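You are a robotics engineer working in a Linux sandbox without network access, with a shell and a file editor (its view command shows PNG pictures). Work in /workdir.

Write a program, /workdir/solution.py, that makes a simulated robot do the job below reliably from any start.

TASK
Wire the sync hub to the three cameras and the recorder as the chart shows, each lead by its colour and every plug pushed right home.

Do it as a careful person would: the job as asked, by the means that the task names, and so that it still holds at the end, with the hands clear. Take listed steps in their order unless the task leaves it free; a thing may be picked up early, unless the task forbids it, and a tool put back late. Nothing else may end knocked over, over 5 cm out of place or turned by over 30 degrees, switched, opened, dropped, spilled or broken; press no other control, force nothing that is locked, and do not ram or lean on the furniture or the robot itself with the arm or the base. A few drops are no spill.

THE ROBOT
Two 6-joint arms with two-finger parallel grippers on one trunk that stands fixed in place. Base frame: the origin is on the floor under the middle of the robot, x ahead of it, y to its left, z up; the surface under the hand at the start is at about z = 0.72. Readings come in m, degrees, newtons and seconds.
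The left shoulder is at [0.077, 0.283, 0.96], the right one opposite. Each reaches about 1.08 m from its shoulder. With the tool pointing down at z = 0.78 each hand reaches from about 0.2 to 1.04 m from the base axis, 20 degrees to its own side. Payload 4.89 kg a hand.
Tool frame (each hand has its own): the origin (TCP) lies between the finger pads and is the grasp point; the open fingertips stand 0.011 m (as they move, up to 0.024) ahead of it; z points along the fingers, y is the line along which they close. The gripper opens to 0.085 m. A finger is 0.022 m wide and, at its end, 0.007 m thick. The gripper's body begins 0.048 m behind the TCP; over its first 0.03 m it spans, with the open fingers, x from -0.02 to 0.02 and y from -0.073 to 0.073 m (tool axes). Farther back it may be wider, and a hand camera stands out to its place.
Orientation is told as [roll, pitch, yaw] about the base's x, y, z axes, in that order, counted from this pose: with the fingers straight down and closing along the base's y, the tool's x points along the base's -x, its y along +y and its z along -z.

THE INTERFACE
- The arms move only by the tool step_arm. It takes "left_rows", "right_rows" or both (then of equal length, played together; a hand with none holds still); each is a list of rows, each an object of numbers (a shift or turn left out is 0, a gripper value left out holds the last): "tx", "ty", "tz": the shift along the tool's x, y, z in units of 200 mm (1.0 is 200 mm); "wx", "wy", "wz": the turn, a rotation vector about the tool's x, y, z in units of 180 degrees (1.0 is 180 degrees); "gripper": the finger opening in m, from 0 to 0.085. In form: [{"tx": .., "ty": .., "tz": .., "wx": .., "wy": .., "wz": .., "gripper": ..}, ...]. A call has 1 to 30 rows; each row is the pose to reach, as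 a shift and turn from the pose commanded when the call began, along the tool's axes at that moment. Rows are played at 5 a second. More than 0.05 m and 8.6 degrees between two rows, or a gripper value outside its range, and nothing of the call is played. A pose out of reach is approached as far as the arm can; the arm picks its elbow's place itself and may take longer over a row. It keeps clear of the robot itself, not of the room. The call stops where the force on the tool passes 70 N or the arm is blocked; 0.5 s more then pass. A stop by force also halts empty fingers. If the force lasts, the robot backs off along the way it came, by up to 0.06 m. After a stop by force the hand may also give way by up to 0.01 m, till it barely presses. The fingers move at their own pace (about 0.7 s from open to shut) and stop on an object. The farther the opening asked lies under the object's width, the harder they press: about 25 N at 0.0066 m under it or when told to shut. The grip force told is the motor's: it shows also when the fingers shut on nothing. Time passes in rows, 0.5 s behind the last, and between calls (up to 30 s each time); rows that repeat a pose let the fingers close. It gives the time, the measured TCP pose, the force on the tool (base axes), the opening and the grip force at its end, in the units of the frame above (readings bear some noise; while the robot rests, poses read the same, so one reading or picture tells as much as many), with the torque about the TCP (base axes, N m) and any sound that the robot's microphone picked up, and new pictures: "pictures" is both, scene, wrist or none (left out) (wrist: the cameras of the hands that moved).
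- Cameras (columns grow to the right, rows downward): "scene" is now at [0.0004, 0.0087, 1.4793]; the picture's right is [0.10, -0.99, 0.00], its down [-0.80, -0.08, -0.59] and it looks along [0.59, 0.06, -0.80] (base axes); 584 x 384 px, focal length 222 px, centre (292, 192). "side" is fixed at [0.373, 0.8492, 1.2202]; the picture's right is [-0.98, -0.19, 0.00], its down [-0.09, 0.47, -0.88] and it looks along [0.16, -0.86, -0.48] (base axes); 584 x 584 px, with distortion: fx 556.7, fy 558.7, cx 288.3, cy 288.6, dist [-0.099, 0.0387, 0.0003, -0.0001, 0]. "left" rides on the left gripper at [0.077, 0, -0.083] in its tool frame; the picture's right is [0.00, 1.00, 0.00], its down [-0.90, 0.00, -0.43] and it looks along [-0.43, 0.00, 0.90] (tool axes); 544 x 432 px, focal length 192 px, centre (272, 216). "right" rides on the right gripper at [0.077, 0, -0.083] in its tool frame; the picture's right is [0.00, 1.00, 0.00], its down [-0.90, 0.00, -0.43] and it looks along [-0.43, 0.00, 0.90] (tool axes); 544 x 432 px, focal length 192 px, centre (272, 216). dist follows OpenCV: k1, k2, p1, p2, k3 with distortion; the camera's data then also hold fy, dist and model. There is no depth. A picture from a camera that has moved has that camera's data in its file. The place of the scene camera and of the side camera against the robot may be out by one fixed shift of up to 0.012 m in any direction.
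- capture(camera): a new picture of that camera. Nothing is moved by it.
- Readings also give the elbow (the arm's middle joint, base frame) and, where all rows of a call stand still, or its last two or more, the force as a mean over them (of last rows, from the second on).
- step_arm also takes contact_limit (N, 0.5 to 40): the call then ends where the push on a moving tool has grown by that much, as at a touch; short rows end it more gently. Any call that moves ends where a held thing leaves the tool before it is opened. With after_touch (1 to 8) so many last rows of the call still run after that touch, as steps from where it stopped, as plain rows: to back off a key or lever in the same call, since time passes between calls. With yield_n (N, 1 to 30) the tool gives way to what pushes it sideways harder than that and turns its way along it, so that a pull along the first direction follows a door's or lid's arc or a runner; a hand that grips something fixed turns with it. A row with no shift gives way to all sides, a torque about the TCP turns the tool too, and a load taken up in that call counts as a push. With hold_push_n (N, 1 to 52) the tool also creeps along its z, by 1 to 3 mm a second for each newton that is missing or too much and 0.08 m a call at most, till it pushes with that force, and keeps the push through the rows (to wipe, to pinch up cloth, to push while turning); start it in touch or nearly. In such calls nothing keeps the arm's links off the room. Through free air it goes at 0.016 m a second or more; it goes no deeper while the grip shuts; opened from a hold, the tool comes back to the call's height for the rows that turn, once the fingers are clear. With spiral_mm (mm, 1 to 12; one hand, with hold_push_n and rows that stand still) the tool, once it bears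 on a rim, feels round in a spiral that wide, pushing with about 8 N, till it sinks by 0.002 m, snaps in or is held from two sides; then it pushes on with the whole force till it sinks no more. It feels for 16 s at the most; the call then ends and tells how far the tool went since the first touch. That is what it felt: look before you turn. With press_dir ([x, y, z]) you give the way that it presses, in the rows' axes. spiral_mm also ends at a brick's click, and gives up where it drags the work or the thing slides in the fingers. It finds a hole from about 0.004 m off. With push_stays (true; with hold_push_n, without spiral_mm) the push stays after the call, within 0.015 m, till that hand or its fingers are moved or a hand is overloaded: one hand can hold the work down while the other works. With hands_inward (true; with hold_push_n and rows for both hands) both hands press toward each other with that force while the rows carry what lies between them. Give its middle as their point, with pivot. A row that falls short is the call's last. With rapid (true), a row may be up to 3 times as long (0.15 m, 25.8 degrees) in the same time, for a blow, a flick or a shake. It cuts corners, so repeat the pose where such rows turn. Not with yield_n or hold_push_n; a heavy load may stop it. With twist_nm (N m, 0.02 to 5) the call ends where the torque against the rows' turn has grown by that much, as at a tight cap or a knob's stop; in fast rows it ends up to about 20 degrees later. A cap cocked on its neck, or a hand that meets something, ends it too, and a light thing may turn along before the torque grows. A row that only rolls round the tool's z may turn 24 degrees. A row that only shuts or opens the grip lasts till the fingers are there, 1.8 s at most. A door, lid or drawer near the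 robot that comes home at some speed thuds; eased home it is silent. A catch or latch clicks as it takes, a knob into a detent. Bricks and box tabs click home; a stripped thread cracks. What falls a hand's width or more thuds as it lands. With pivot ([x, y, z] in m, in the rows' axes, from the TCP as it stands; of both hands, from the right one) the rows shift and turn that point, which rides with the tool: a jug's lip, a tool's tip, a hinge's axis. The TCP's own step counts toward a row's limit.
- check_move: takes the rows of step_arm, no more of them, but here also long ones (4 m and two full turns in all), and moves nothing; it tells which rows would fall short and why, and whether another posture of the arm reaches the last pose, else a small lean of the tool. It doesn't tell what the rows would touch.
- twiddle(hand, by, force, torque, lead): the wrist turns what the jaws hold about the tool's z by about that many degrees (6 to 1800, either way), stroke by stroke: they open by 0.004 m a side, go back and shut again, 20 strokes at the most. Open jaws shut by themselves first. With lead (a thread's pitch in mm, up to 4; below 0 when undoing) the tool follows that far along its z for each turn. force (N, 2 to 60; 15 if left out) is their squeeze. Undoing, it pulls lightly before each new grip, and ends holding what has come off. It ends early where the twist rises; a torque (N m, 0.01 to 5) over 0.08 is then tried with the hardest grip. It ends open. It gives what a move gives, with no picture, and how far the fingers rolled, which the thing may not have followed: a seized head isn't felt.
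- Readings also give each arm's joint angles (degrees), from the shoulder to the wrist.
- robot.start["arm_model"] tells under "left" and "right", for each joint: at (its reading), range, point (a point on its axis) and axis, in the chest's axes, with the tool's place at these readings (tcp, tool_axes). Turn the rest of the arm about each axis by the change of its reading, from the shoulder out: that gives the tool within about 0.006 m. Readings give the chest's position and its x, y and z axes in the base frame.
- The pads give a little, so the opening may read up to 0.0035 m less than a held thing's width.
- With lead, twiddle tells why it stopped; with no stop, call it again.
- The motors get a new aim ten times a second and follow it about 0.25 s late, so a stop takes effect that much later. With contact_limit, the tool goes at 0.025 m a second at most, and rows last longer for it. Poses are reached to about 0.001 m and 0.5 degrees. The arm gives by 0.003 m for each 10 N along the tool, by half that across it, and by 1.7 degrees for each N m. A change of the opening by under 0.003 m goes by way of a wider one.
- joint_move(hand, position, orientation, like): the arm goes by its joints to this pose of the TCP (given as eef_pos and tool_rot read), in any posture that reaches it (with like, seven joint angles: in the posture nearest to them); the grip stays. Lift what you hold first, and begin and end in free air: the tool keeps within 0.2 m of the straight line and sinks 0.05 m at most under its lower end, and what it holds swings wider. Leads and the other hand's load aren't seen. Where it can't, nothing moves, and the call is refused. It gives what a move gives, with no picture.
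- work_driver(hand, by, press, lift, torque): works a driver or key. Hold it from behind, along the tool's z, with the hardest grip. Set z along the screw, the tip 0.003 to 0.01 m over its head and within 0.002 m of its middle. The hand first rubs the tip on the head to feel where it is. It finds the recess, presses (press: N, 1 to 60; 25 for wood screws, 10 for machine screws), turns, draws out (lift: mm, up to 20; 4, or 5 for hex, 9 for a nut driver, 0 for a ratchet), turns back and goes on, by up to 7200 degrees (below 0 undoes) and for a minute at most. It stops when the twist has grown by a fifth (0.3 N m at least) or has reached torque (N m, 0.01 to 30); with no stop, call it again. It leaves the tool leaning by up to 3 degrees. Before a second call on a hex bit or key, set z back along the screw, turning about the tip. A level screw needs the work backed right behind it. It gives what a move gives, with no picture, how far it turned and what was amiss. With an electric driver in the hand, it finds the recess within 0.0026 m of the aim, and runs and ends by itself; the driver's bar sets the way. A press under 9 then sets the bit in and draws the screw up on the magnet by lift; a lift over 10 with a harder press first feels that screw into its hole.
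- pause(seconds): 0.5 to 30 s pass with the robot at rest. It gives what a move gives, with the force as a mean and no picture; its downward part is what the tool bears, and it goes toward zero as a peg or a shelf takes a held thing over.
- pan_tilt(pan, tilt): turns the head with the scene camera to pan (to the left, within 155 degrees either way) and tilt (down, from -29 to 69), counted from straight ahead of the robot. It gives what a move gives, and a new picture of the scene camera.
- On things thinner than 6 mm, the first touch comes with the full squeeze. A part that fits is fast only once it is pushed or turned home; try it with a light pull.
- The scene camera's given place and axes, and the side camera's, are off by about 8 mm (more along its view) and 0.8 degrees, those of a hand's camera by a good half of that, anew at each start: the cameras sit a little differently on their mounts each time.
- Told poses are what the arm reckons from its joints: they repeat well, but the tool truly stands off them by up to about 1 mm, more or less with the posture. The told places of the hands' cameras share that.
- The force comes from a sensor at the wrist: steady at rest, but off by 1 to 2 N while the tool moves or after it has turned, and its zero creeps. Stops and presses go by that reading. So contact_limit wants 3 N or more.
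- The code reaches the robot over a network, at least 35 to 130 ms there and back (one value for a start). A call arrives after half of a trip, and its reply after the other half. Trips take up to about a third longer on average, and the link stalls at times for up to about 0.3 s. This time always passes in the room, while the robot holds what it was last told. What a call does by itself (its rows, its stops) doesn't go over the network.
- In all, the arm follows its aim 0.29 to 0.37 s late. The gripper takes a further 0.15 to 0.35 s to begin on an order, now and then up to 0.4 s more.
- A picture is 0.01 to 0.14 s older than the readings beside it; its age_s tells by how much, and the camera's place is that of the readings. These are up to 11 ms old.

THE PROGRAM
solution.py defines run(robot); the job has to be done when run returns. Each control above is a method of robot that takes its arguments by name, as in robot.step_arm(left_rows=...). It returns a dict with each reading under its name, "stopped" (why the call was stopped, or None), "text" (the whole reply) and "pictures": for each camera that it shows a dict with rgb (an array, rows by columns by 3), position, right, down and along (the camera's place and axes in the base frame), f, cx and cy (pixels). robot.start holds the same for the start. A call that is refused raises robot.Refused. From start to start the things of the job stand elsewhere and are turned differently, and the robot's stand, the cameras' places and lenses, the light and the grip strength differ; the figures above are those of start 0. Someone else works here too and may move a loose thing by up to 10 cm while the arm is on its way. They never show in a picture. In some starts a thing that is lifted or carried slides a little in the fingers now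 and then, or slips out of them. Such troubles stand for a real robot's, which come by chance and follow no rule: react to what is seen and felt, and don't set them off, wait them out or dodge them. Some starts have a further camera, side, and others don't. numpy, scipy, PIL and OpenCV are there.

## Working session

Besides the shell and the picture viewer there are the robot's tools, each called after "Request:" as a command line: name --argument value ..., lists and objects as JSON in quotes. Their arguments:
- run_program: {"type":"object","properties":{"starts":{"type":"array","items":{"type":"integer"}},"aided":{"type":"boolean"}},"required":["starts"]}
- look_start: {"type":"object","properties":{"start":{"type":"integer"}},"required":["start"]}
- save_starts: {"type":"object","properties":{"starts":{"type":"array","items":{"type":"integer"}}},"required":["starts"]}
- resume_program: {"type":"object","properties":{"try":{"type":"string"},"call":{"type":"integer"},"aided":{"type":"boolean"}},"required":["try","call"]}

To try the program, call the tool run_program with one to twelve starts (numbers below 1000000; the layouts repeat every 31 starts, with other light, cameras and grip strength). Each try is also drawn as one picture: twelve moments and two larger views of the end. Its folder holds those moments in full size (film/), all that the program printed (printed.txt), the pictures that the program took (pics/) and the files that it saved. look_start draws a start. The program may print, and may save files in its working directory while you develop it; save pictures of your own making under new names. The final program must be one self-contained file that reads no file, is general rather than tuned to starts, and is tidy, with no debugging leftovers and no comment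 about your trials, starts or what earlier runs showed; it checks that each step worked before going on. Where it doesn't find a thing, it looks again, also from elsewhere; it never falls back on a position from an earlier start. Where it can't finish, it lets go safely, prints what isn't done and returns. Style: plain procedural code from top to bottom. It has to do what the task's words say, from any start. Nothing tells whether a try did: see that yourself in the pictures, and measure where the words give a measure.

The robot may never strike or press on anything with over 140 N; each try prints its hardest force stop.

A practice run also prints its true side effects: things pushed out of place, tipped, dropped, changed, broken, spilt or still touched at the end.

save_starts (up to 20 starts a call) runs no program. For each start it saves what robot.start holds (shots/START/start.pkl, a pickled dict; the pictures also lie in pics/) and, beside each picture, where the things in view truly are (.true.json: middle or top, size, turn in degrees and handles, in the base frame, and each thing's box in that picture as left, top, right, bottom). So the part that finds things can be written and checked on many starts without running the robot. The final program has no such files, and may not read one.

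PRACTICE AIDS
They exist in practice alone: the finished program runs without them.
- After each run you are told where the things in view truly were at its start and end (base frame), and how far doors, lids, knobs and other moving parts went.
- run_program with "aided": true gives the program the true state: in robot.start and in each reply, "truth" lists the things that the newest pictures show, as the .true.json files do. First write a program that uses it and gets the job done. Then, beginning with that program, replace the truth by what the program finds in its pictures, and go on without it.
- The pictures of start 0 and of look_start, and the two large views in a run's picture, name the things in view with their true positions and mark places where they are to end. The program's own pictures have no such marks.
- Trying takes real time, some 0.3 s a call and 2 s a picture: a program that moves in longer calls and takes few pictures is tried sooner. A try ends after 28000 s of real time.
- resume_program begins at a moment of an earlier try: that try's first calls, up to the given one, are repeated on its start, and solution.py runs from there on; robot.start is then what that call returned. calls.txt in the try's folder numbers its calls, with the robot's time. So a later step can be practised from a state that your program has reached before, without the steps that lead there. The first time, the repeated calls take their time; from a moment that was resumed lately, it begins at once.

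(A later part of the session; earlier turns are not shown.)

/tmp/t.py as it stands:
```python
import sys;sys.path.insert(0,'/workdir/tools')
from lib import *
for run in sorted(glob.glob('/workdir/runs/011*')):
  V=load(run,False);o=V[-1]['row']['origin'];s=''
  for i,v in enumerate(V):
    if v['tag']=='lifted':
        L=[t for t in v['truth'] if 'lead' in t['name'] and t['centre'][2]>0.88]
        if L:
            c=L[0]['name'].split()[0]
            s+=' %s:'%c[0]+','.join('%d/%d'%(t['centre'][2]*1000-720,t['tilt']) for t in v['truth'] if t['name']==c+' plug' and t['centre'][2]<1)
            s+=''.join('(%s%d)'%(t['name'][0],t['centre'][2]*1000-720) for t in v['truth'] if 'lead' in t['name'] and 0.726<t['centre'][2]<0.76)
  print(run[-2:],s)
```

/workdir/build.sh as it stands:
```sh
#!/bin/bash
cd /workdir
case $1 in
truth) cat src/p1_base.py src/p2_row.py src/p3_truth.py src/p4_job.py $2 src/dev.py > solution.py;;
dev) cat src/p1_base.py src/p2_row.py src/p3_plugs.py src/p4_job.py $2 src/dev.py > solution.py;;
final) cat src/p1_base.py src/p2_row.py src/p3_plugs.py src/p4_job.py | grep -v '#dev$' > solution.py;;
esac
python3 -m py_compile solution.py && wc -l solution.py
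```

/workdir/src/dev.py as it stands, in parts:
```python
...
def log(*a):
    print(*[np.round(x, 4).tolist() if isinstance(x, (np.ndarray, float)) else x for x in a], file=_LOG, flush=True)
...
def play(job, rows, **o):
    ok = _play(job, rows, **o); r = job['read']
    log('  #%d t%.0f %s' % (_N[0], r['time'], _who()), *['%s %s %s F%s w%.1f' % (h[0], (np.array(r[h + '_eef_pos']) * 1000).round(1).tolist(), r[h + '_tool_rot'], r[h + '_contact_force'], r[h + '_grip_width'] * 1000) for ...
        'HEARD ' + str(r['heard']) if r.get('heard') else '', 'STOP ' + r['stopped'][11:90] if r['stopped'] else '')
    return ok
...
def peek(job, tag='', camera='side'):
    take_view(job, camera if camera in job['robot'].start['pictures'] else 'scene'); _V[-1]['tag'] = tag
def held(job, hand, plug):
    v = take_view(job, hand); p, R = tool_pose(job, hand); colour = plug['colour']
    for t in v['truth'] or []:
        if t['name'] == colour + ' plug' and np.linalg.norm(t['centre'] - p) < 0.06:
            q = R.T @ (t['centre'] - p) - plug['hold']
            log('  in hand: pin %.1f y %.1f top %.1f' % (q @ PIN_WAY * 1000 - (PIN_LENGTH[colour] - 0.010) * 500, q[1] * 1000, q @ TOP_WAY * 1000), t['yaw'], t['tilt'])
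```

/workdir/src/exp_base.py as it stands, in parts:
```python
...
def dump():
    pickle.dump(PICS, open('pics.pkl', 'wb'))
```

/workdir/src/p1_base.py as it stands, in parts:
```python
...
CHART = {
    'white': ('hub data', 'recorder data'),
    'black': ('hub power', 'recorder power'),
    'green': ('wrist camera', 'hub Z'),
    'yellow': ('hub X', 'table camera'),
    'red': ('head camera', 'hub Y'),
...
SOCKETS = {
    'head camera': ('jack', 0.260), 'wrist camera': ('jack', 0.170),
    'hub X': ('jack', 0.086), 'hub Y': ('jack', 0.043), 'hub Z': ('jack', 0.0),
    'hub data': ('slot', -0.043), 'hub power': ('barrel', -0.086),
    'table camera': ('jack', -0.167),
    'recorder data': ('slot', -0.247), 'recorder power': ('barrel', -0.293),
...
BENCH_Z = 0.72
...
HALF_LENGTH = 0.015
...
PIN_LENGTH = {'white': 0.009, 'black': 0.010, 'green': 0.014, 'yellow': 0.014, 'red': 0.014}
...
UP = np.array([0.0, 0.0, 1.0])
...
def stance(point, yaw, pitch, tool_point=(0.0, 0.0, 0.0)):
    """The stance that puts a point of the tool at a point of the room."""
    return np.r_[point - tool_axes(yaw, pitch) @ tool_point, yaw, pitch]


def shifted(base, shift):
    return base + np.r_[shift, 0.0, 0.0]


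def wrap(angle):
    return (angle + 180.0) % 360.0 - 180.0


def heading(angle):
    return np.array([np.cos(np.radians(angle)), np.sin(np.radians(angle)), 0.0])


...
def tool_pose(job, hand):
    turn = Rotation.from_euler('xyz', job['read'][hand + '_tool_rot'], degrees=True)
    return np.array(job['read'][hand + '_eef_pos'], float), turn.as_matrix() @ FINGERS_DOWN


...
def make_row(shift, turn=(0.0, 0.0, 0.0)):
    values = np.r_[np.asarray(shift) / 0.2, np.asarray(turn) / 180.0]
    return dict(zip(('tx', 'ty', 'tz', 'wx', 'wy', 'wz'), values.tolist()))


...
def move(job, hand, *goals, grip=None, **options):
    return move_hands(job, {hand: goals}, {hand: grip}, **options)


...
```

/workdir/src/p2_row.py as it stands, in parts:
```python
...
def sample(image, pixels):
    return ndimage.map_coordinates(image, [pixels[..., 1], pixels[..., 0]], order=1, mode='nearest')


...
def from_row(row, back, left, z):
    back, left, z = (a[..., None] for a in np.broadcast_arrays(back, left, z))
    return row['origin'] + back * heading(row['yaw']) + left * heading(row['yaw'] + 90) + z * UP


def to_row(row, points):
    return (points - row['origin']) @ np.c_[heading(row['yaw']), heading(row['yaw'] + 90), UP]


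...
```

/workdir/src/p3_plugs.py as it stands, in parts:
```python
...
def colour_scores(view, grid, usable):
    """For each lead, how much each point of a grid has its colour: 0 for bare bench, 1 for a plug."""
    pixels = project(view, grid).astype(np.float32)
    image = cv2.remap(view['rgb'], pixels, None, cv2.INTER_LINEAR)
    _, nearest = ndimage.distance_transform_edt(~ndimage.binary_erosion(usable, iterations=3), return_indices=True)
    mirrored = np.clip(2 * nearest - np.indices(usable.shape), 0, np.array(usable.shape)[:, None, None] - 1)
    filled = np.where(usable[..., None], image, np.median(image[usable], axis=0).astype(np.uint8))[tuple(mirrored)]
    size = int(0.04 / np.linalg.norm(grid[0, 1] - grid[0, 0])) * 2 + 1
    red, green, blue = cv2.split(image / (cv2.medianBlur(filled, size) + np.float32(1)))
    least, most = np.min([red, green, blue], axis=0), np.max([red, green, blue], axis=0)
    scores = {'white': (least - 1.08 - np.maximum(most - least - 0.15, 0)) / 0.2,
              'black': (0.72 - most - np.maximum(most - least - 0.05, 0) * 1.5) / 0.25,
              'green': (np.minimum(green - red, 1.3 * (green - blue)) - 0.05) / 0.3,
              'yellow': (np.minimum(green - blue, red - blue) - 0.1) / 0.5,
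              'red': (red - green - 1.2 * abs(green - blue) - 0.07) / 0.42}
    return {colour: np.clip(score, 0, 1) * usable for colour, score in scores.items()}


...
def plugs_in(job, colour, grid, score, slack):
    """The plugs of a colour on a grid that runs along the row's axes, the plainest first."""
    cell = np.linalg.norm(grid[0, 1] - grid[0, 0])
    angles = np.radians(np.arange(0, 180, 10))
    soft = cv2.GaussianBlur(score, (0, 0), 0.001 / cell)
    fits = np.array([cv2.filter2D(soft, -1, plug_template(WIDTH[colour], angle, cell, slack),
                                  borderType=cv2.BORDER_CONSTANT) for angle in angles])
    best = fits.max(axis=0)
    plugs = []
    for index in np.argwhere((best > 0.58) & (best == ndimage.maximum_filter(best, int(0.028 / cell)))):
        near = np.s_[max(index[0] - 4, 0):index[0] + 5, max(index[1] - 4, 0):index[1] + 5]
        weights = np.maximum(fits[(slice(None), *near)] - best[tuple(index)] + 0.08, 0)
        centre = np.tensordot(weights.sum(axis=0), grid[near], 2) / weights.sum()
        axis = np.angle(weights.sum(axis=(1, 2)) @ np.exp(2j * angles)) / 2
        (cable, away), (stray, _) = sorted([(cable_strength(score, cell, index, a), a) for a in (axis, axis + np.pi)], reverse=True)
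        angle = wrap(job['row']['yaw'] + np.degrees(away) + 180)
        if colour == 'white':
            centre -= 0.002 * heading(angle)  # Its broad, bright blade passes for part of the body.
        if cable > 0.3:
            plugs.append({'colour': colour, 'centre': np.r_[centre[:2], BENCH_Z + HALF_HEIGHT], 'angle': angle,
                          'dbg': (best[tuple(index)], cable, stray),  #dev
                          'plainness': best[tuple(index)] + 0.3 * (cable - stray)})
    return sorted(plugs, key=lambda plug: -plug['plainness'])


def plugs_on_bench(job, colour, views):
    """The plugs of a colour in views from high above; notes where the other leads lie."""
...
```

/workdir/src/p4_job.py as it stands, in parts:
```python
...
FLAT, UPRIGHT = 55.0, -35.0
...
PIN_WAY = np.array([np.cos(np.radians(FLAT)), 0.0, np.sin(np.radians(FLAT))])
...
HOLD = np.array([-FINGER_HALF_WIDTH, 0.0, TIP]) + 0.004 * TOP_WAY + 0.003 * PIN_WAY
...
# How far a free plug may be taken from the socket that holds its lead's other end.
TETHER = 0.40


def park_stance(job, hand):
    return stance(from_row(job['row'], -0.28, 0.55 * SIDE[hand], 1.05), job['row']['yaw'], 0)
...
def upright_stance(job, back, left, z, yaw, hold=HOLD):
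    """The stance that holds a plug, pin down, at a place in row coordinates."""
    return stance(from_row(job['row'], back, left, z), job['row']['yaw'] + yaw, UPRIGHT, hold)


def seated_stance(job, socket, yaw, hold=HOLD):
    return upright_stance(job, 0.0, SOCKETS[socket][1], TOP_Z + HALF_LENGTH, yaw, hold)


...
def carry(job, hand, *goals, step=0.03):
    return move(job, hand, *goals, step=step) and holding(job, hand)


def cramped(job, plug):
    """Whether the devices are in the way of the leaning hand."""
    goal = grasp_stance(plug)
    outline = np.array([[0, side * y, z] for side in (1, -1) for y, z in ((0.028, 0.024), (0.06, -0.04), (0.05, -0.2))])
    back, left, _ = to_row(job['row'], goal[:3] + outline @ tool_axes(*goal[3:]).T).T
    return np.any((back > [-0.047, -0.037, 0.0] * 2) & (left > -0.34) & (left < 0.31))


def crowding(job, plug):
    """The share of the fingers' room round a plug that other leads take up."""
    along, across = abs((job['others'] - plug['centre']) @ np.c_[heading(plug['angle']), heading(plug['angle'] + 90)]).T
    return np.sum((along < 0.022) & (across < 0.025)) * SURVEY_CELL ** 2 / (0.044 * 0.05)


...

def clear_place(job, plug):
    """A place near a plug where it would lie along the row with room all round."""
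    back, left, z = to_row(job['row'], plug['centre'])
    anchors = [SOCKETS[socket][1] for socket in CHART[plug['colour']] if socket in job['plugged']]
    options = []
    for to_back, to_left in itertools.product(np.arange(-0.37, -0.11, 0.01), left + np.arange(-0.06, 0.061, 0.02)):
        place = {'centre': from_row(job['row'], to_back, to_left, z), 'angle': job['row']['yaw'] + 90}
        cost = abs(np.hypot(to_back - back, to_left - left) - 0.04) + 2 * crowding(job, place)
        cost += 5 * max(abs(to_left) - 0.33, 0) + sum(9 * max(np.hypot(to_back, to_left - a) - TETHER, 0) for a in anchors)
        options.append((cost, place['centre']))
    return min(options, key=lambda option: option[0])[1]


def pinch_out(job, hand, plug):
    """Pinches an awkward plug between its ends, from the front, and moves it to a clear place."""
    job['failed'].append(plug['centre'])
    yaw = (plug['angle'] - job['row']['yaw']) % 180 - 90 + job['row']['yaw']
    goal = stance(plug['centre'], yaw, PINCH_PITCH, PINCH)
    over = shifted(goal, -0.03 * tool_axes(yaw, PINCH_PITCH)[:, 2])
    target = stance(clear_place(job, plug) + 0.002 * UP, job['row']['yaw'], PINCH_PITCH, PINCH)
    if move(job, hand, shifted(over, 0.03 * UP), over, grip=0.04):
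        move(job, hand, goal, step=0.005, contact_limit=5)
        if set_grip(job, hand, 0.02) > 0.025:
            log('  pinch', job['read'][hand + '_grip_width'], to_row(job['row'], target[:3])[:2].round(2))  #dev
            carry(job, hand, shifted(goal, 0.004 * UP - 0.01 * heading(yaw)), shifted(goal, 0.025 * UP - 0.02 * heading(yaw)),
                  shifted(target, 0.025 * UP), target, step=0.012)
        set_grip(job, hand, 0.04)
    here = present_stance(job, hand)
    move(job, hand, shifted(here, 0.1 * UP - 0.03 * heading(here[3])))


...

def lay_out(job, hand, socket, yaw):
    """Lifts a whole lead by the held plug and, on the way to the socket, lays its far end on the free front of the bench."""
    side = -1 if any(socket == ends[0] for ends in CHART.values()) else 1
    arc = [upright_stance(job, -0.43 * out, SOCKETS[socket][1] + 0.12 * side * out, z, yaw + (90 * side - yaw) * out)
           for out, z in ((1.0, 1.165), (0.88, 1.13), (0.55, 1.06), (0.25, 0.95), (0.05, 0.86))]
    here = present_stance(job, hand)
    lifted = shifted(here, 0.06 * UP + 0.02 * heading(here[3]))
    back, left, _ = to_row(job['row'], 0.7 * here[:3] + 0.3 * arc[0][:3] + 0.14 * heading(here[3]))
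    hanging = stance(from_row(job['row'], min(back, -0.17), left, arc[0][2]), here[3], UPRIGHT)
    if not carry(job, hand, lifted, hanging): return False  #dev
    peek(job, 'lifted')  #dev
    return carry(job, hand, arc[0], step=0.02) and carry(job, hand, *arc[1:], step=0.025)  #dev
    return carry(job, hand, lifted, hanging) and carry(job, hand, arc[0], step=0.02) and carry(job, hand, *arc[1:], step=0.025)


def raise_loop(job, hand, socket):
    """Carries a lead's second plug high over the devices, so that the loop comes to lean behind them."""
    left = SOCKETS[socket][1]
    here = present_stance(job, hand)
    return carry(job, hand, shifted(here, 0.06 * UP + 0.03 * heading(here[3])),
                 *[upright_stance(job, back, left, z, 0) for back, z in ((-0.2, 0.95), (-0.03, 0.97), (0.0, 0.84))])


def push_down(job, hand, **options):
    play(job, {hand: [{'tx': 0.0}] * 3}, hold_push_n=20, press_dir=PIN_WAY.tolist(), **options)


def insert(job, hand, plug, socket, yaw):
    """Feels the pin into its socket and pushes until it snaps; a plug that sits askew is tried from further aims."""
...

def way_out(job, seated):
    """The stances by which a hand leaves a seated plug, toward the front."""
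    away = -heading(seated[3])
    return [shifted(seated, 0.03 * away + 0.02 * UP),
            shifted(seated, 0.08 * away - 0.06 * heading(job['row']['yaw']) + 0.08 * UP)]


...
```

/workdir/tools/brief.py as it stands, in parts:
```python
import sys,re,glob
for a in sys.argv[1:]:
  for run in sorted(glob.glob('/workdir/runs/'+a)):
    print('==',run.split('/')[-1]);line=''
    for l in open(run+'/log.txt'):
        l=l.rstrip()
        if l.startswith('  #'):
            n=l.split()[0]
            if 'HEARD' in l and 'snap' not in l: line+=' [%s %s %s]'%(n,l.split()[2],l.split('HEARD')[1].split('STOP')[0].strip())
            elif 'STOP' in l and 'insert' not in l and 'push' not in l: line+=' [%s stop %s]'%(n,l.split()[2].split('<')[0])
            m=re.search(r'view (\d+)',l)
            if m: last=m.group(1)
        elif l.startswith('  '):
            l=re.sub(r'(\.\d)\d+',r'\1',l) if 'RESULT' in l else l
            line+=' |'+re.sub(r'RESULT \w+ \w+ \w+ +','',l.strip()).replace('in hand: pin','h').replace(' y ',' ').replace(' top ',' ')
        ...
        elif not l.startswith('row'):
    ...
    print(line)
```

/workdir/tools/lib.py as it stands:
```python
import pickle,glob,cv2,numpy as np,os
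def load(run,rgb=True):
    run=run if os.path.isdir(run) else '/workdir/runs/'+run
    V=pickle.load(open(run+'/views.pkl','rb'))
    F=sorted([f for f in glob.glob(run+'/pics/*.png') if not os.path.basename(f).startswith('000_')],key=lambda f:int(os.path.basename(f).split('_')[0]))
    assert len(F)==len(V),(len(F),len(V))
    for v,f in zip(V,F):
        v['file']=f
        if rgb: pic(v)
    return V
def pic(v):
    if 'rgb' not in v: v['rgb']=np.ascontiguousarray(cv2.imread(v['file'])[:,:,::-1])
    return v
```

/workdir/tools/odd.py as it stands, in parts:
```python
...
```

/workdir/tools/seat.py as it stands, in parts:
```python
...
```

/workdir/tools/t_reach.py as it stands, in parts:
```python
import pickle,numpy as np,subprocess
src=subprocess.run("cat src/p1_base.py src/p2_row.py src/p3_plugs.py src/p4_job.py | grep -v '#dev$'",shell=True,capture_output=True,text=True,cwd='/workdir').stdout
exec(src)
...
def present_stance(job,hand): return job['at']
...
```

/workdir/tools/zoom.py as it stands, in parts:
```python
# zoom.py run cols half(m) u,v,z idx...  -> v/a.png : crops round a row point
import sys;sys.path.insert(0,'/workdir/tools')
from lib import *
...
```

View /workdir/v/a.png

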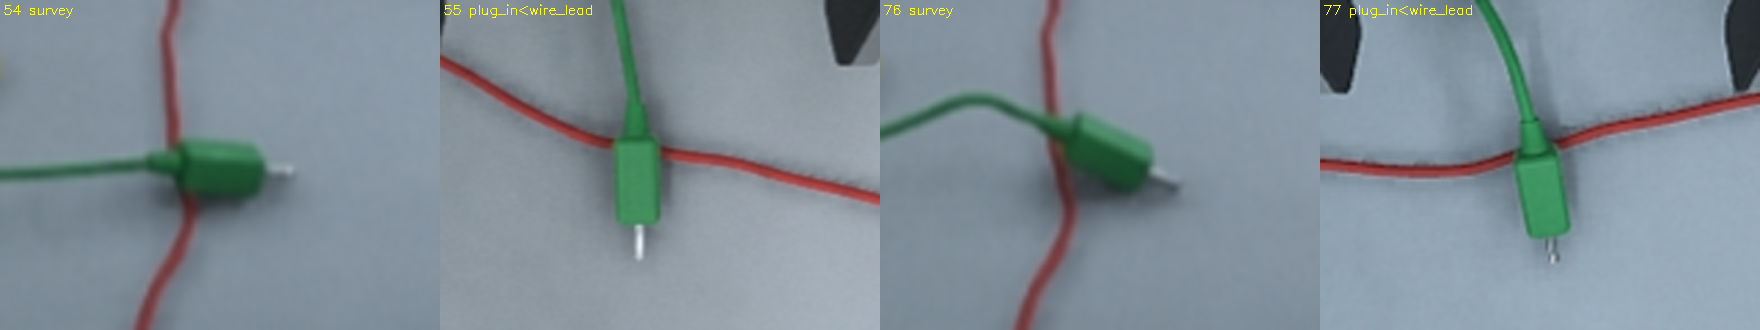

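```bash
cd /workdir && cat > tools/t_det.py <<'E'
# detector statistics on survey views of aided runs
import sys;sys.path.insert(0,'/workdir/tools')
from lib import *
src=''.join(open('/workdir/src/%s.py'%n).read() for n in('p1_base','p2_row','p3_plugs'))
src=src.replace("'dbg': (best[tuple(index)], cable, stray),","'dbg': (best[tuple(index)], cable, stray),'prof':prof(score,cell,index,away),")
exec(src)
def prof(score,cell,index,angle):
    along = np.arange(0.016, 0.066, 0.003)[:, None]
    across = np.linspace(-1, 1, 15) * (0.3 * along - 0.002)
    points = np.stack([along * np.sin(angle) + across * np.cos(angle), along * np.cos(angle) - across * np.sin(angle)], -1)
    return sample(score, index[::-1] + points / cell).max(axis=1)
R=[]
for run in sorted(glob.glob('/workdir/runs/'+sys.argv[1])):
    V=load(run,False); L=open(run+'/log.txt').read().splitlines()
    for k,l in enumerate(L):
        if l.split(' ')[0] in CHART:
            c=l.split(' ')[0]; i=int(L[k-1].split('view ')[1].split()[0]); W=[pic(V[i-2]),pic(V[i-1])]
            job=dict(row=W[0]['row']); T=[t for v in W for t in v['truth'] if t['name']==c+' plug']
            for p in plugs_on_bench(job,c,W):
                R.append((run[-2:],i,c,any(np.linalg.norm((t['centre']-p['centre'])[:2])<0.015 for t in T),p['dbg'],p['prof']))
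            for v in W: del v['rgb']
pickle.dump(R,open('/tmp/det.pkl','wb'))
for c in CHART:
    for ok in(True,False):
        A=np.array([[*r[4],np.sort(r[5])[2]] for r in R if r[2]==c and r[3]==ok])
        if len(A): print(c,ok,len(A),'min',A.min(0).round(2),'max',A.max(0).round(2),'low3rd',np.sort(A[:,3])[:4].round(2))
E
python3 tools/t_det.py '01[01]*'
```

```text
white True 48 min [0.6  0.59 0.   0.  ] max [0.94 1.   0.   1.  ] low3rd [0.   0.01 0.09 0.11]
black True 50 min [0.83 0.99 0.   0.  ] max [0.97 1.   0.   1.  ] low3rd [0.   0.43 0.45 0.5 ]
green True 66 min [0.88 0.59 0.   0.  ] max [0.96 1.   0.   0.86] low3rd [0. 0. 0. 0.]
yellow True 50 min [0.87 0.77 0.   0.  ] max [0.94 1.   0.   0.83] low3rd [0.   0.05 0.29 0.33]
yellow False 12 min [0.76 0.31 0.   0.  ] max [0.8  0.65 0.   0.  ] low3rd [0. 0. 0. 0.]
red True 45 min [0.89 1.   0.   0.51] max [0.94 1.   0.   0.9 ] low3rd [0.51 0.51 0.53 0.55]
```

```bash
cd /workdir && python3 - <<'E'
s=open('src/p3_plugs.py').read()
s=s.replace("'yellow': (np.minimum(green - blue, red - blue) - 0.1) / 0.5,","'yellow': (green - blue - 3 * np.maximum(green - 0.9 * red, 0) - 0.1) / 0.5,")
open('src/p3_plugs.py','w').write(s)

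s=open('src/p4_job.py').read()
a=s.index("def clear_place"); b=s.index("def pinch_out")
s=s[:a]+'''def clear_place(job, plug):
    """A place near a plug with room to grip it, even if its stiff cable turns it back as it lies now."""
    back, left, z = to_row(job['row'], plug['centre'])
    anchors = [SOCKETS[socket][1] for socket in CHART[plug['colour']] if socket in job['plugged']]
    options = []
    for to_back, to_left in itertools.product(np.arange(-0.39, -0.11, 0.01), left + np.arange(-0.06, 0.061, 0.02)):
        moved = dict(plug, centre=from_row(job['row'], to_back, to_left, z))
        cost = np.hypot(to_back - back + 0.04, to_left - left) + 2 * crowding(job, moved) + 5 * max(abs(to_left) - 0.33, 0)
        cost += cramped(job, dict(plug, centre=from_row(job['row'], to_back + 0.03, to_left, z)))
        cost += sum(9 * max(np.hypot(to_back, to_left - anchor) - TETHER, 0) for anchor in anchors)
        options.append((cost, moved['centre']))
    return min(options, key=lambda option: option[0])[1]


'''+s[b:]
s=s.replace('''    job['failed'].append(plug['centre'])
    yaw = (plug['angle']''','''    yaw = (plug['angle']''')
a=s.index("def lay_out"); b=s.index("def raise_loop")
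s=s[:a]+'''def lay_out(job, hand, socket, yaw):
    """Lifts a whole lead by the held plug and, on the way to the socket, lays its far end on the front of the bench.

    While the lead hangs, it goes back and forth once to shed any cable that rests on its lower plug.
    """
    side = -1 if any(socket == ends[0] for ends in CHART.values()) else 1
    arc = [upright_stance(job, -0.44 * out, SOCKETS[socket][1] + 0.1 * side * out, z, yaw + (90 * side - yaw) * out)
           for out, z in ((1.0, HANG_Z), (0.95, 1.135), (0.8, 1.11), (0.55, 1.06), (0.25, 0.95), (0.05, 0.86))]
    here = present_stance(job, hand)
    back, left, _ = to_row(job['row'], 0.7 * here[:3] + 0.3 * arc[0][:3] + 0.14 * heading(here[3]))
    hanging = stance(from_row(job['row'], min(back, -0.25), left, HANG_Z), here[3], UPRIGHT, HOLD)
    if not carry(job, hand, shifted(here, 0.06 * UP + 0.02 * heading(here[3])), hanging):
        return False
    peek(job, 'lifted')  #dev
    if not carry(job, hand, shifted(hanging, 0.1 * heading(job['row']['yaw']) + 0.02 * UP), arc[0], step=0.018):
        return False
    peek(job, 'hanging')  #dev
    return carry(job, hand, *arc[1:], step=0.025)


'''+s[b:]
s=s.replace("TETHER = 0.40\n","TETHER = 0.40\n# The height of a held plug at which the rest of its lead hangs clear of the bench.\nHANG_Z = BENCH_Z + 0.45\n")
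a=s.index("def push_down"); b=s.index("def way_out")
s=s[:a]+'''def push_down(job, hand, rock=0.0, **options):
    """Pushes the held plug straight down, pitching it about its pin by so many degrees."""
    rows = [make_row(np.zeros(3), [0.0, rock * share, 0.0]) for share in (0.3, 0.65, 1, 1, 1)]
    if rock:
        options['pivot'] = (HOLD + (HALF_LENGTH + 0.006) * PIN_WAY).tolist()
    play(job, {hand: rows}, hold_push_n=20, press_dir=(-UP @ tool_pose(job, hand)[1]).tolist(), **options)


def insert(job, hand, plug, socket, yaw):
    """Feels the pin into its socket and pushes until it snaps.

    A plug may sit askew in the fingers. It is rocked if it jams part way in, and aimed anew if it finds no hole.
    """
    seated = seated_stance(job, socket, yaw, plug['hold'])
    pin = PIN_LENGTH[plug['colour']]
    for offset in (0.0, -0.006, 0.006, -0.012):
        touching = shifted(seated, pin * UP + offset * heading(seated[3]))
        if not carry(job, hand, shifted(touching, 0.03 * UP), shifted(touching, 0.011 * UP), step=0.02):
            return False
        held(job, hand, plug); peek(job, 'over')  #dev
        snaps = job['heard'].count('snap')
        move(job, hand, shifted(touching, -0.008 * UP), step=0.003, contact_limit=4)
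        push_down(job, hand, spiral_mm=5)
        for rock in (5, 5, 6, -8, -8, -5, -5):
            if job['heard'].count('snap') == snaps and present_stance(job, hand)[2] < touching[2] - 0.003:
                log('  NOSNAP rock', rock, round(1000 * (present_stance(job, hand) - seated)[2], 1))  #dev
                push_down(job, hand, rock)
        log('  RESULT', plug['colour'], socket, 'snap' if job['heard'].count('snap') > snaps else 'NOSNAP', 1000 * (present_stance(job, hand) - seated)[:3])  #dev
        if job['heard'].count('snap') > snaps:
            return True
        held(job, hand, plug); peek(job, 'stuck')  #dev
        move(job, hand, shifted(present_stance(job, hand), 0.03 * UP), step=0.01)
    return False


'''+s[b:]
open('src/p4_job.py','w').write(s)
E
cat > src/x.py <<'E'

# experiment: grip every plug askew on purpose, and re-check every socket at the end
_TILTS = [-8, 8, -12, 12, -16, -9, 16, -22, 6, -6] + [0] * 50
_grasp, _gs = grasp, grasp_stance
def grasp(job, hand, plug):
    global grasp_stance
    t = _TILTS.pop(0); log('  TILT', t)
    grasp_stance = lambda p: stance(p['centre'], wrap(p['angle'] + 180), FLAT + min(t, 10), HOLD)
    try: return _grasp(job, hand, plug)
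    finally: grasp_stance = _gs
_wire = wire_lead
def wire_lead(job, colour):
    _wire(job, colour)
    if colour == 'red' and not job.get('x'):
        job['x'] = 1; job['heard'] += ' pop'
E
./build.sh dev src/x.py; python3 tools/t_det.py '011_start[34][2378]' | grep yellow
```

```text
926 solution.py
yellow True 20 min [0.9  0.86 0.   0.  ] max [0.94 1.   0.   0.82] low3rd [0.   0.   0.29 0.41]
```

Request:
run_program --starts '[33,35]' --aided true

```text
start 33: the program ran to its end; ended at 755 s after 419 calls; force stops 0; side effects: none; picture: runs/012_start33/film.png
truly, at the start (base frame, m): red sync lead middle [0.674, -0.33, 0.724]; red plug middle [0.606, -0.092, 0.727], turned 12.0 degrees; red plug middle [0.736, -0.569, 0.727], turned -166.0 degrees; white sync lead middle [0.653, -0.138, 0.724]; white plug middle [0.678, 0.106, 0.727], turned -1.0 degrees; white plug middle [0.578, -0.369, 0.727], turned 150.0 degrees; yellow sync lead middle [0.687, -0.263, 0.724]; yellow plug middle [0.635, -0.027, 0.728], turned 26.0 degrees; yellow plug middle [0.663, -0.506, 0.727], turned 168.0 degrees; black sync lead middle [0.737, -0.158, 0.723]; black plug middle [0.726, 0.088, 0.727], turned 6.0 degrees; black plug middle [0.748, -0.405, 0.727], turned -177.0 degrees; green sync lead middle [0.784, -0.227, 0.723]; green plug middle [0.767, 0.022, 0.727], turned 4.0 degrees; green plug middle [0.8, -0.475, 0.727], turned -176.0 degrees; yellow pattern block middle [0.611, 0.197, 0.732], turned -86.0 degrees
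truly, at the end (base frame, m): red sync lead middle [0.927, -0.066, 0.823]; red plug middle [0.867, -0.157, 0.775], turned 180.0 degrees; red plug middle [0.867, 0.06, 0.775], turned 61.0 degrees; white sync lead middle [0.913, -0.328, 0.802]; white plug middle [0.867, -0.447, 0.778], turned 180.0 degrees; white plug middle [0.867, -0.243, 0.778], turned 0.0 degrees; yellow sync lead middle [0.896, -0.222, 0.836]; yellow plug middle [0.867, -0.114, 0.775], turned 1.0 degrees; yellow plug middle [0.867, -0.367, 0.775], turned 120.0 degrees; black sync lead middle [0.924, -0.366, 0.82]; black plug middle [0.866, -0.286, 0.778], turned 0.0 degrees; black plug middle [0.867, -0.493, 0.777], turned 121.0 degrees; green sync lead middle [0.93, -0.141, 0.813]; green plug middle [0.867, -0.03, 0.775], turned 60.0 degrees; green plug middle [0.867, -0.2, 0.775], turned 180.0 degrees; white pattern block middle [0.611, 0.325, 0.732], turned -90.0 degrees
All five leads are plugged in.

start 35: the program ran to its end; ended at 891 s after 461 calls; force stops 0; side effects: none; picture: runs/012_start35/film.png
truly, at the start (base frame, m): red sync lead middle [0.469, -0.034, 0.723]; red plug middle [0.465, 0.215, 0.727], turned 1.0 degrees; red plug middle [0.473, -0.283, 0.727], turned -179.0 degrees; white sync lead middle [0.523, 0.058, 0.723]; white plug middle [0.507, 0.305, 0.727], turned 4.0 degrees; white plug middle [0.54, -0.187, 0.727], turned -176.0 degrees; yellow sync lead middle [0.637, -0.153, 0.724]; yellow plug middle [0.575, 0.085, 0.727], turned 7.0 degrees; yellow plug middle [0.705, -0.392, 0.727], turned -167.0 degrees; black sync lead middle [0.621, 0.016, 0.723]; black plug middle [0.596, 0.26, 0.727], turned 5.0 degrees; black plug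 middle [0.639, -0.229, 0.727], turned -170.0 degrees; green sync lead middle [0.677, -0.072, 0.723]; green plug middle [0.685, 0.178, 0.727], turned -5.0 degrees; green plug middle [0.648, -0.316, 0.728], turned 161.0 degrees; round bubble level middle [0.575, 0.397, 0.729], turned 0.0 degrees
truly, at the end (base frame, m): red sync lead middle [0.8, 0.123, 0.849]; red plug middle [0.767, 0.26, 0.775], turned 59.0 degrees; red plug middle [0.767, 0.043, 0.775], turned -180.0 degrees; white sync lead middle [0.807, -0.12, 0.798]; white plug middle [0.765, -0.043, 0.778], turned 0.0 degrees; white plug middle [0.767, -0.247, 0.777], turned 180.0 degrees; yellow sync lead middle [0.793, -0.008, 0.795]; yellow plug middle [0.767, 0.086, 0.775], turned 89.0 degrees; yellow plug middle [0.767, -0.167, 0.775], turned 121.0 degrees; black sync lead middle [0.822, -0.166, 0.809]; black plug middle [0.767, -0.293, 0.777], turned 121.0 degrees; black plug middle [0.766, -0.086, 0.778], turned 0.0 degrees; green sync lead middle [0.805, 0.043, 0.776]; green plug middle [0.767, 0.17, 0.775], turned 150.0 degrees; green plug middle [0.767, 0.0, 0.775], turned -90.0 degrees; white pattern block middle [0.511, 0.525, 0.732], turned -90.0 degrees
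All five leads are plugged in.
```

```bash
cd /workdir; python3 tools/odd.py '012_*' | sed 's/NOSNAP rock/r/g' | cut -c1-520; python3 /tmp/t.py >/dev/null; grep -c CHECK runs/012_*/log.txt; grep -h CHECK runs/012_*/log.txt | grep -c True; grep -h 'grip_seated\|check_socket' runs/012_*/log.txt | grep 'HEARD\|STOP' | cut -c1-200
```

```text
== 012_start33
   white [([-.19,.31],88),([-.29,-.17],-119)] -> rec data right 90 Lv11#18 |TILT -8 |h 1.4 -0.7 0.4 -1 90 |h 2.3 0.4 -0.3 180 9 |snap [-0.6, 0.8, 0.7]
   black [([-.14,.29],96),([-.12,-.2],-87)] -> rec power right 30 Rv29#65 |TILT -12 |h 0.2 0.9 0.8 177 90 |h 1.7 0.5 0.9 119 13 |snap [0.8, 0.6, 1.2]
   black [([-.34,-.18],175)] -> hub power right 0 Lv39#91 |TILT 12 |h 1.9 0.4 0.1 130 91 |h 1.8 0.6 0.2 1 8 |snap [-3.4, -0.6, 2.7]
   green [([-.07,-.27],-84),([-.1,.22],93)] -> wrist right -30 Lv47#112 |pinch 0.03 [-0.16, 0.22]
   green [([-.07,-.27],-83),([-.14,.22],92)] -> wrist right -30 Lv51#124 |TILT -16 |h 0.9 -1.3 1.2 4 90 |h 0.6 0.2 1.4 60 16 |NOSNAP [-3.5, 3.7, 13.4] |h 0.5 0.5 2.1 61 16 |h 1.1 -0.3 2 60 17 |NOSNAP [-3.2, 8.2, 13.6] |h 0.6 0.1 2 60 17 |h 0.9 -0.1 2.4 60 17 |r 5 6 |r 5 6.9 |r 6 7.6 |r -8 8.3 |r -8 7.3 |r -5 5.5 |r -5 2.9 |snap [-0, 0.7, -3.9]
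   yellow [([-.2,-.3],-93),([-.24,.18],89)] -> table right 30 Rv77#194 |TILT 16 |h -2.1 0.9 0.8 176 90 |h -0.3 1.4 0.9 120 9 |r 5 4.8 |r 5 4.5 |snap [1.3, 0.9, 1.5]
   yellow [([-.34,-.02],164)] -> hub X right 0 Lv87#221 |TILT -22 |h 0.8 0.4 1.7 59 90 |h 0.9 0.4 1.6 1 22 |NOSNAP [1.8, 5.6, 12.9] |h 0.9 0.8 2 1 23 |h 1.9 1 2.1 1 22 |NOSNAP [-1.5, -2.6, 12.8] |h 1 0.7 1.9 1 22 |h 0.5 0.5 1.3 0 22 |r 5 7.6 |r 5 8 |r 6 8.4 |r -8 8.9 |r -8 8.3 |r -5 6.8 |r -5 3.3 |NOSNAP [1.7, 2, 1.7] |h 0.5 1.2 2.5 0 11 |h 0.7 0.3 2.3 0 25 |NOSNAP [-9.7, 5.2, 11.9] |h 0.9 1 2.5 0 25 [#273 stop put_down]
   yellow [([-.35,-.02],-170)] -> hub X right 0 Lv109#279 |TILT 6 |h 0.3 0 0.3 -81 90 |h 0.4 0 0.9 0 6 |r 5 4 |snap [0.6, -0.1, 1.4]
   red [([-.33,.11],-166)] -> hub Y right 0 Lv127#327 |TILT 0 |h 0.7 0.2 0.6 75 90 |h 0.5 0.8 0.8 -180 0 |snap [-1.3, -0, -0.7] |CHECK head True |CHECK wrist True |CHECK hub X True |CHECK hub Y True |CHECK hub Z True |CHECK hub data True |CHECK hub power True |CHECK table True |CHECK rec data True |CHECK rec power True
== 012_start35
   white [([-.26,.3],94),([-.23,-.18],-87)] -> rec data right 90 Rv11#18 |TILT -8 |h -0.3 0.2 0.2 -175 90 |h 1.5 -0 -0.3 -180 9 |snap [-0.1, 0.7, 0.2]
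   black [([-.13,-.23],-82),([-.17,.26],96)] -> rec power right 30 Lv29#64 |TILT -12 |h 2.1 0.1 0.9 5 90 |h 2.9 1 1.2 120 13 |snap [1.2, 0.8, 2.4]
   black [([-.33,-.15],167)] -> hub power right 0 Lv39#90 |TILT 12 |h 0.5 0.2 0.5 59 90 |h 0.7 0.2 0.6 0 10 |r 5 4.6 |snap [-1.1, 0.8, 2.6]
   green [([-.12,-.32],-101),([-.08,.17],84)] -> wrist left -30 Rv47#112 |TILT -16 |h -0.1 0.2 1.2 168 90 |h 0.6 0.4 1.1 61 16 |NOSNAP [-3.2, 4.9, 12.9] |h -0 -0.2 0.9 61 18 |h 0.3 0.1 1.4 60 18 |NOSNAP [-2.9, 8.2, 12.5] |h 0.5 -0.4 1 60 20 |h 0.7 -0.2 1.5 60 20 |r 5 7.3 |r 5 7.3 |r 6 7.8 |r -8 8.1 |r -8 7.5 |r -5 6 |r -5 2.5 |NOSNAP [1.3, -1, 0.5] |h -0.7 -0.1 2.1 60 9 |h -0.2 0.4 1.5 60 22 |NOSNAP [-6.9, 11.9, 11.4] |h -0.6 -0.6 2 60 22 [#169 stop put_down]
   green [([-.33,.04],162),([-.14,-.33],-154)] -> wrist left -30 Lv71#175 |TILT -9 |h 0.2 -0.3 0.9 77 90 |h 0.5 -0 0.9 150 10 |snap [-0.8, 0.7, -2.1]
   green [([-.29,.04],-69)] -> hub Z right 0 Lv81#200 |TILT 16 |h -1.9 0.1 0.3 23 89 |h -0.4 0.8 0.7 -89 11 |r 5 4.9 |r 5 4.8 |snap [2.2, -0.2, 1.7]
   yellow [([-.06,-.39],-72),([-.21,.07],81)] -> table right 30 Lv89#223 |TILT -22 |h 1.1 -0.1 1.7 -9 90 |h 2 -0 1.3 119 23 |NOSNAP [5.2, -2.5, 12.1] |h 1.3 0.9 1.8 120 26 |h 0.8 0.2 1.8 120 26 |NOSNAP [-0.4, -6.2, 11.7] |h 0.9 0.7 2.2 120 28 |h 1.3 0.3 2.5 120 28 |r 5 7.7 |r 5 7.3 |r 6 7.6 |r -8 6.9 |r -8 7 |r -5 6.2 |r -5 4.8 |NOSNAP [6.5, 3.1, 3.1] |h -0.5 0.4 3.1 122 20 |h 0.3 0.3 2.3 120 33 |r 5 9.7 |r 5 9.5 |r 6 8.9 |r -8 7.5 |r -8 6.9 |r -5 6.7 |r -5 6.5 |NOSNAP [-9.8, -11.8, 5.8] |h -0.6 0.5 3.7 121 29 [#28
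   yellow [([-.22,.07],64),([-.34,-.02],167)] -> table right 30 Rv113#293 |TILT 6 |h -0.5 0.7 0.5 78 90 |h -0.5 0.1 0.3 120 5 |r 5 3.4 |snap [0.4, 0, 0.8]
   yellow [([-.31,-.07],88)] -> hub X right 0 Lv123#319 |TILT -6 |h 0.4 -0.1 1.7 -4 93 |h 0.8 0.3 1.8 92 9 |r 5 1.5 |r 5 2.3 |r 6 2.8 |r -8 3.1 |snap [5.1, 0.7, -0.1]
   red [([-.32,.1],-163)] -> hub Y left 0 Lv141#369 |TILT 0 |h -0.3 -0 0.5 -82 90 |h 0.2 0.2 -0.6 -180 1 |snap [-1.3, 0.3, -0.6] |CHECK head True |CHECK wrist True |CHECK hub X True |CHECK hub Y True |CHECK hub Z True |CHECK hub data True |CHECK hub power True |CHECK table True |CHECK rec data True |CHECK rec power True
runs/012_start33/log.txt:10
runs/012_start35/log.txt:10
20
```

```bash
cd /workdir && python3 tools/seat.py '012_start35' | cut -c1-700; grep -n 'view 15 ' -B2 runs/011_start33/log.txt | cut -c1-150; cat > src/x.py <<'E'

def run(robot):
    import pickle
    V = pickle.load(open('/workdir/runs/011_start33/views.pkl', 'rb'))
    job = {'robot': robot, 'read': robot.start, 'heard': '', 'mounts': {}, 'plugged': {}, 'failed': [], 'row': V[-1]['row']}
    hand = 'right'
    hanging = present_stance(job, hand)
    peek(job, 'hooked')
    carry(job, hand, shifted(hanging, 0.1 * heading(job['row']['yaw']) + 0.02 * UP), step=0.018)
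    peek(job, 'back')
    carry(job, hand, upright_stance(job, -0.42, -0.147, HANG_Z, 90), step=0.018)
    peek(job, 'front')
E
./build.sh dev src/x.py; sed -n 26,30p runs/011_start33/calls.txt | cut -c1-100
```

```text
/012_start35 recorder data #41:8/4 #55:8/3 #267:8/2 #458:7/0 ; hub data #62:9/8 #102:9/7 #458:8/6 ; recorder power #88:8/2 #458:7/0 ; hub power #110:8/4 #252:8/3 ; wrist camera #156:11/9 #198:5/1 #458:5/0 ; hub Z #221:5/1 ; table camera #317:5/1 #342:5/0 #458:5/1 ; hub X #342:6/1 #458:5/0 ; head camera #367:5/0 ; hub Y #458:5/0
31-  in hand: pin 0.9 y -0.7 top 0.4 -1.0 90
32-  #27 t35 carry<lay_out r [603.5, -182.6, 1181.0] [0.2, -34.9, -90.6] F[1.9, 3.8, -7.3] w18.8  
33:  #28 view 15 side peek<lay_out
923 solution.py
26 30.5 s capture
27 35.0 s step_arm
28 35.0 s capture
29 38.3 s step_arm
30 41.4 s step_arm
```

Request:
resume_program --try "011_start33" --call 27 --aided true

```text
start 33: the program ran to its end; ended at 43 s after 6 calls; force stops 0; side effects: sync white a is still touched; picture: runs/013_start33/film.png
truly, at the start (base frame, m): red sync lead middle [0.674, -0.33, 0.724]; red plug middle [0.606, -0.092, 0.727], turned 12.0 degrees; red plug middle [0.736, -0.569, 0.727], turned -166.0 degrees; white sync lead middle [0.653, -0.138, 0.724]; white plug middle [0.678, 0.106, 0.727], turned -1.0 degrees; white plug middle [0.578, -0.369, 0.727], turned 150.0 degrees; yellow sync lead middle [0.687, -0.263, 0.724]; yellow plug middle [0.635, -0.027, 0.728], turned 26.0 degrees; yellow plug middle [0.663, -0.506, 0.727], turned 168.0 degrees; black sync lead middle [0.737, -0.158, 0.723]; black plug middle [0.726, 0.088, 0.727], turned 6.0 degrees; black plug middle [0.748, -0.405, 0.727], turned -177.0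 degrees; green sync lead middle [0.784, -0.227, 0.723]; green plug middle [0.767, 0.022, 0.727], turned 4.0 degrees; green plug middle [0.8, -0.475, 0.727], turned -176.0 degrees; yellow pattern block middle [0.611, 0.197, 0.732], turned -86.0 degrees
truly, at the end (base frame, m): red sync lead middle [0.65, -0.333, 0.724]; red plug middle [0.605, -0.089, 0.727], turned 11.0 degrees; red plug middle [0.732, -0.565, 0.727], turned -148.0 degrees; white sync lead middle [0.489, -0.306, 1.018]; white plug middle [0.448, -0.348, 1.17], turned 179.0 degrees; white plug middle [0.549, -0.285, 0.781], turned -18.0 degrees; yellow sync lead middle [0.649, -0.26, 0.723]; yellow plug middle [0.628, -0.013, 0.727], turned -1.0 degrees; yellow plug middle [0.666, -0.508, 0.727], turned 177.0 degrees; black sync lead middle [0.737, -0.158, 0.723]; black plug middle [0.726, 0.088, 0.727], turned 6.0 degrees; black plug middle [0.748, -0.405, 0.727], turned -177.0 degrees; green sync lead middle [0.784, -0.227, 0.723]; green plug middle [0.767, 0.022, 0.727], turned 4.0 degrees; green plug middle [0.8, -0.475, 0.727], turned -176.0 degrees; white pattern block middle [0.611, 0.325, 0.732], turned -90.0 degrees
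```

```bash
cd /workdir && cat > tools/final.py <<'E'
# final seat (z-770 / tilt) of each socket, aided runs
import sys;sys.path.insert(0,'/workdir/tools')
from lib import *
exec(open('/workdir/src/p1_base.py').read())
for a in sys.argv[1:]:
 for run in sorted(glob.glob('/workdir/runs/'+a)):
  V=pickle.load(open(run+'/views.pkl','rb'));H={}
  for v in V[-3:]:
    for t in v['truth'] or []:
        if 'plug' in t['name']:
            q=np.array(t['centre'])-v['row']['origin']
            for s,(k,l) in SOCKETS.items():
                if np.hypot(q[0],q[1]-l)<0.005 and q[2]<0.786: H[s]='%s%.1f/%d'%(t['name'][0],q[2]*1000-770,t['tilt'])
  print(run[14:],' '.join(H.get(s,'------') for s in SOCKETS))
E
python3 tools/final.py '01[012]*'
```

```text
010_start31 r5.0/1 g5.0/1 y5.0/1 r5.0/1 g5.0/1 w8.0/1 b7.0/2 y5.0/1 w8.0/1 b8.0/3
010_start38 ------ ------ ------ ------ ------ ------ ------ ------ ------ ------
010_start52 r5.0/0 g5.0/0 y5.0/1 r5.0/0 g5.0/1 w8.0/1 b7.0/1 y5.0/1 w8.0/1 b7.0/1
010_start59 r5.0/1 g5.0/1 y5.0/1 r5.0/1 g5.0/1 w8.0/2 b8.0/2 y5.0/1 w8.0/1 b8.0/3
011_start32 r5.0/0 g5.0/1 y5.0/1 r5.0/1 g5.0/1 w8.0/2 b7.0/0 y5.0/1 w8.0/3 b7.0/0
011_start33 r5.0/1 g5.0/0 ------ r5.0/1 g5.0/1 w8.0/1 b8.0/3 ------ w8.0/1 b8.0/3
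011_start34 r5.0/1 g5.0/0 y5.0/1 r5.0/1 g5.0/1 w8.0/1 b8.0/3 y5.0/1 w8.0/1 b8.0/3
011_start35 r5.0/0 g5.0/0 y5.0/0 r5.0/1 g5.0/1 w8.0/1 b7.0/1 y5.0/0 w8.0/0 b7.0/1
011_start36 r5.0/1 g5.0/1 y5.0/1 r5.0/1 g5.0/0 w8.0/1 b8.0/1 y5.0/1 w8.0/1 b8.0/1
011_start37 r5.0/1 g5.0/0 y5.0/1 r5.0/1 g5.0/1 w8.0/2 b8.0/2 y5.0/1 w8.0/2 b7.0/0
011_start38 r5.0/0 g5.0/0 y5.0/1 r5.0/1 g5.0/1 w8.0/1 b7.0/1 y5.0/1 w8.0/2 b7.0/1
011_start39 r5.0/0 g5.0/1 y5.0/1 r5.0/1 g5.0/0 w8.0/0 b8.0/2 y5.0/1 w8.0/0 b8.0/3
011_start40 r5.0/1 g5.0/1 y5.0/1 r5.0/1 g5.0/1 w8.0/2 b7.0/0 y5.0/1 w8.0/1 b8.0/3
011_start41 r5.0/1 g5.0/1 y5.0/0 r5.0/0 g5.0/0 w8.0/0 b7.0/0 y5.0/0 w8.0/1 b7.0/0
011_start42 r5.0/0 g5.0/0 y5.0/0 r5.0/1 g5.0/1 w8.0/2 b7.0/1 y5.0/0 w8.0/1 b8.0/2
011_start44 r5.0/0 g5.0/0 y5.0/1 r5.0/1 g5.0/1 w8.0/2 b7.0/2 y5.0/1 w8.0/1 b7.0/1
012_start33 r5.0/0 g5.0/0 y5.0/0 r5.0/1 g5.0/0 w8.0/0 b8.0/2 y5.0/1 w8.0/0 b7.0/0
012_start35 r5.0/0 g5.0/0 y5.0/0 r5.0/0 g5.0/1 w8.0/6 b8.0/3 y5.0/1 w7.0/0 b7.0/0
```

```bash
cd /workdir
python3 tools/show.py 011_start41,011_start42 4 0.7 -22 -19 -4 -3
```

```text
(no output)
```

View /workdir/v/a.png

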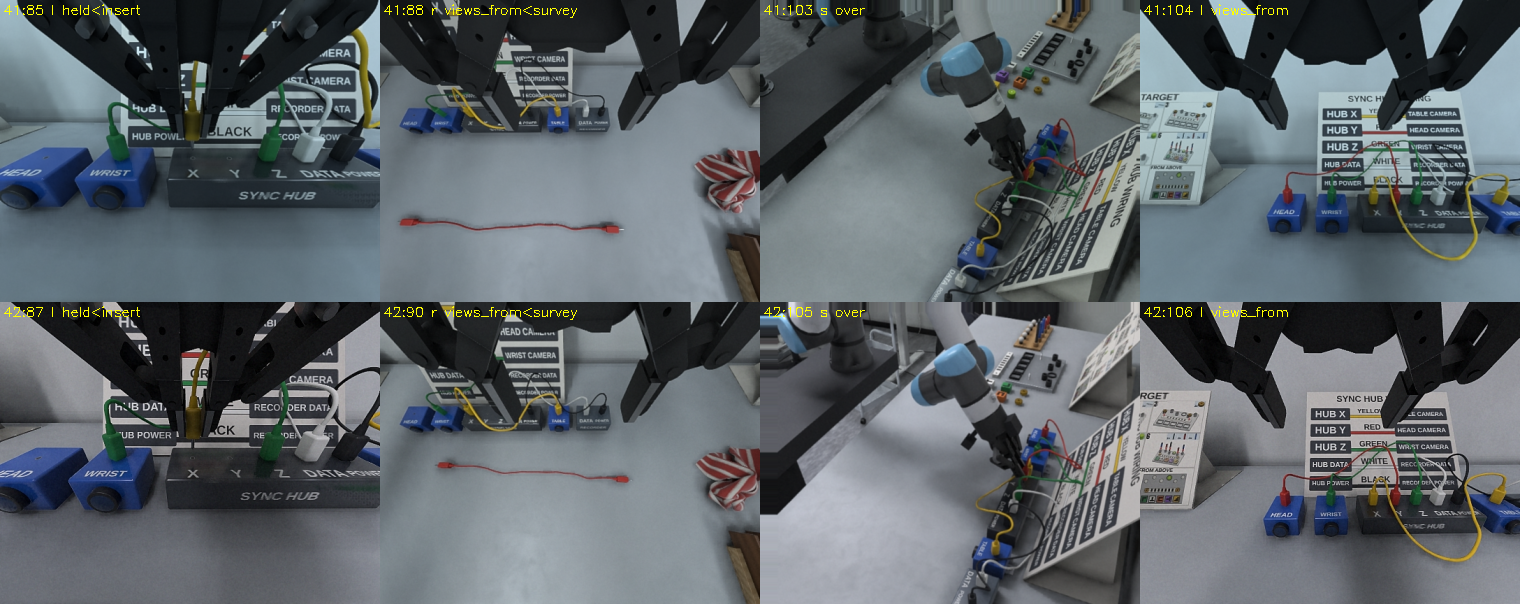

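```bash
cd /workdir && python3 tools/show.py 010_start31,011_start35,011_start37,011_start36 4 0.7 -22
```

```text
(no output)
```

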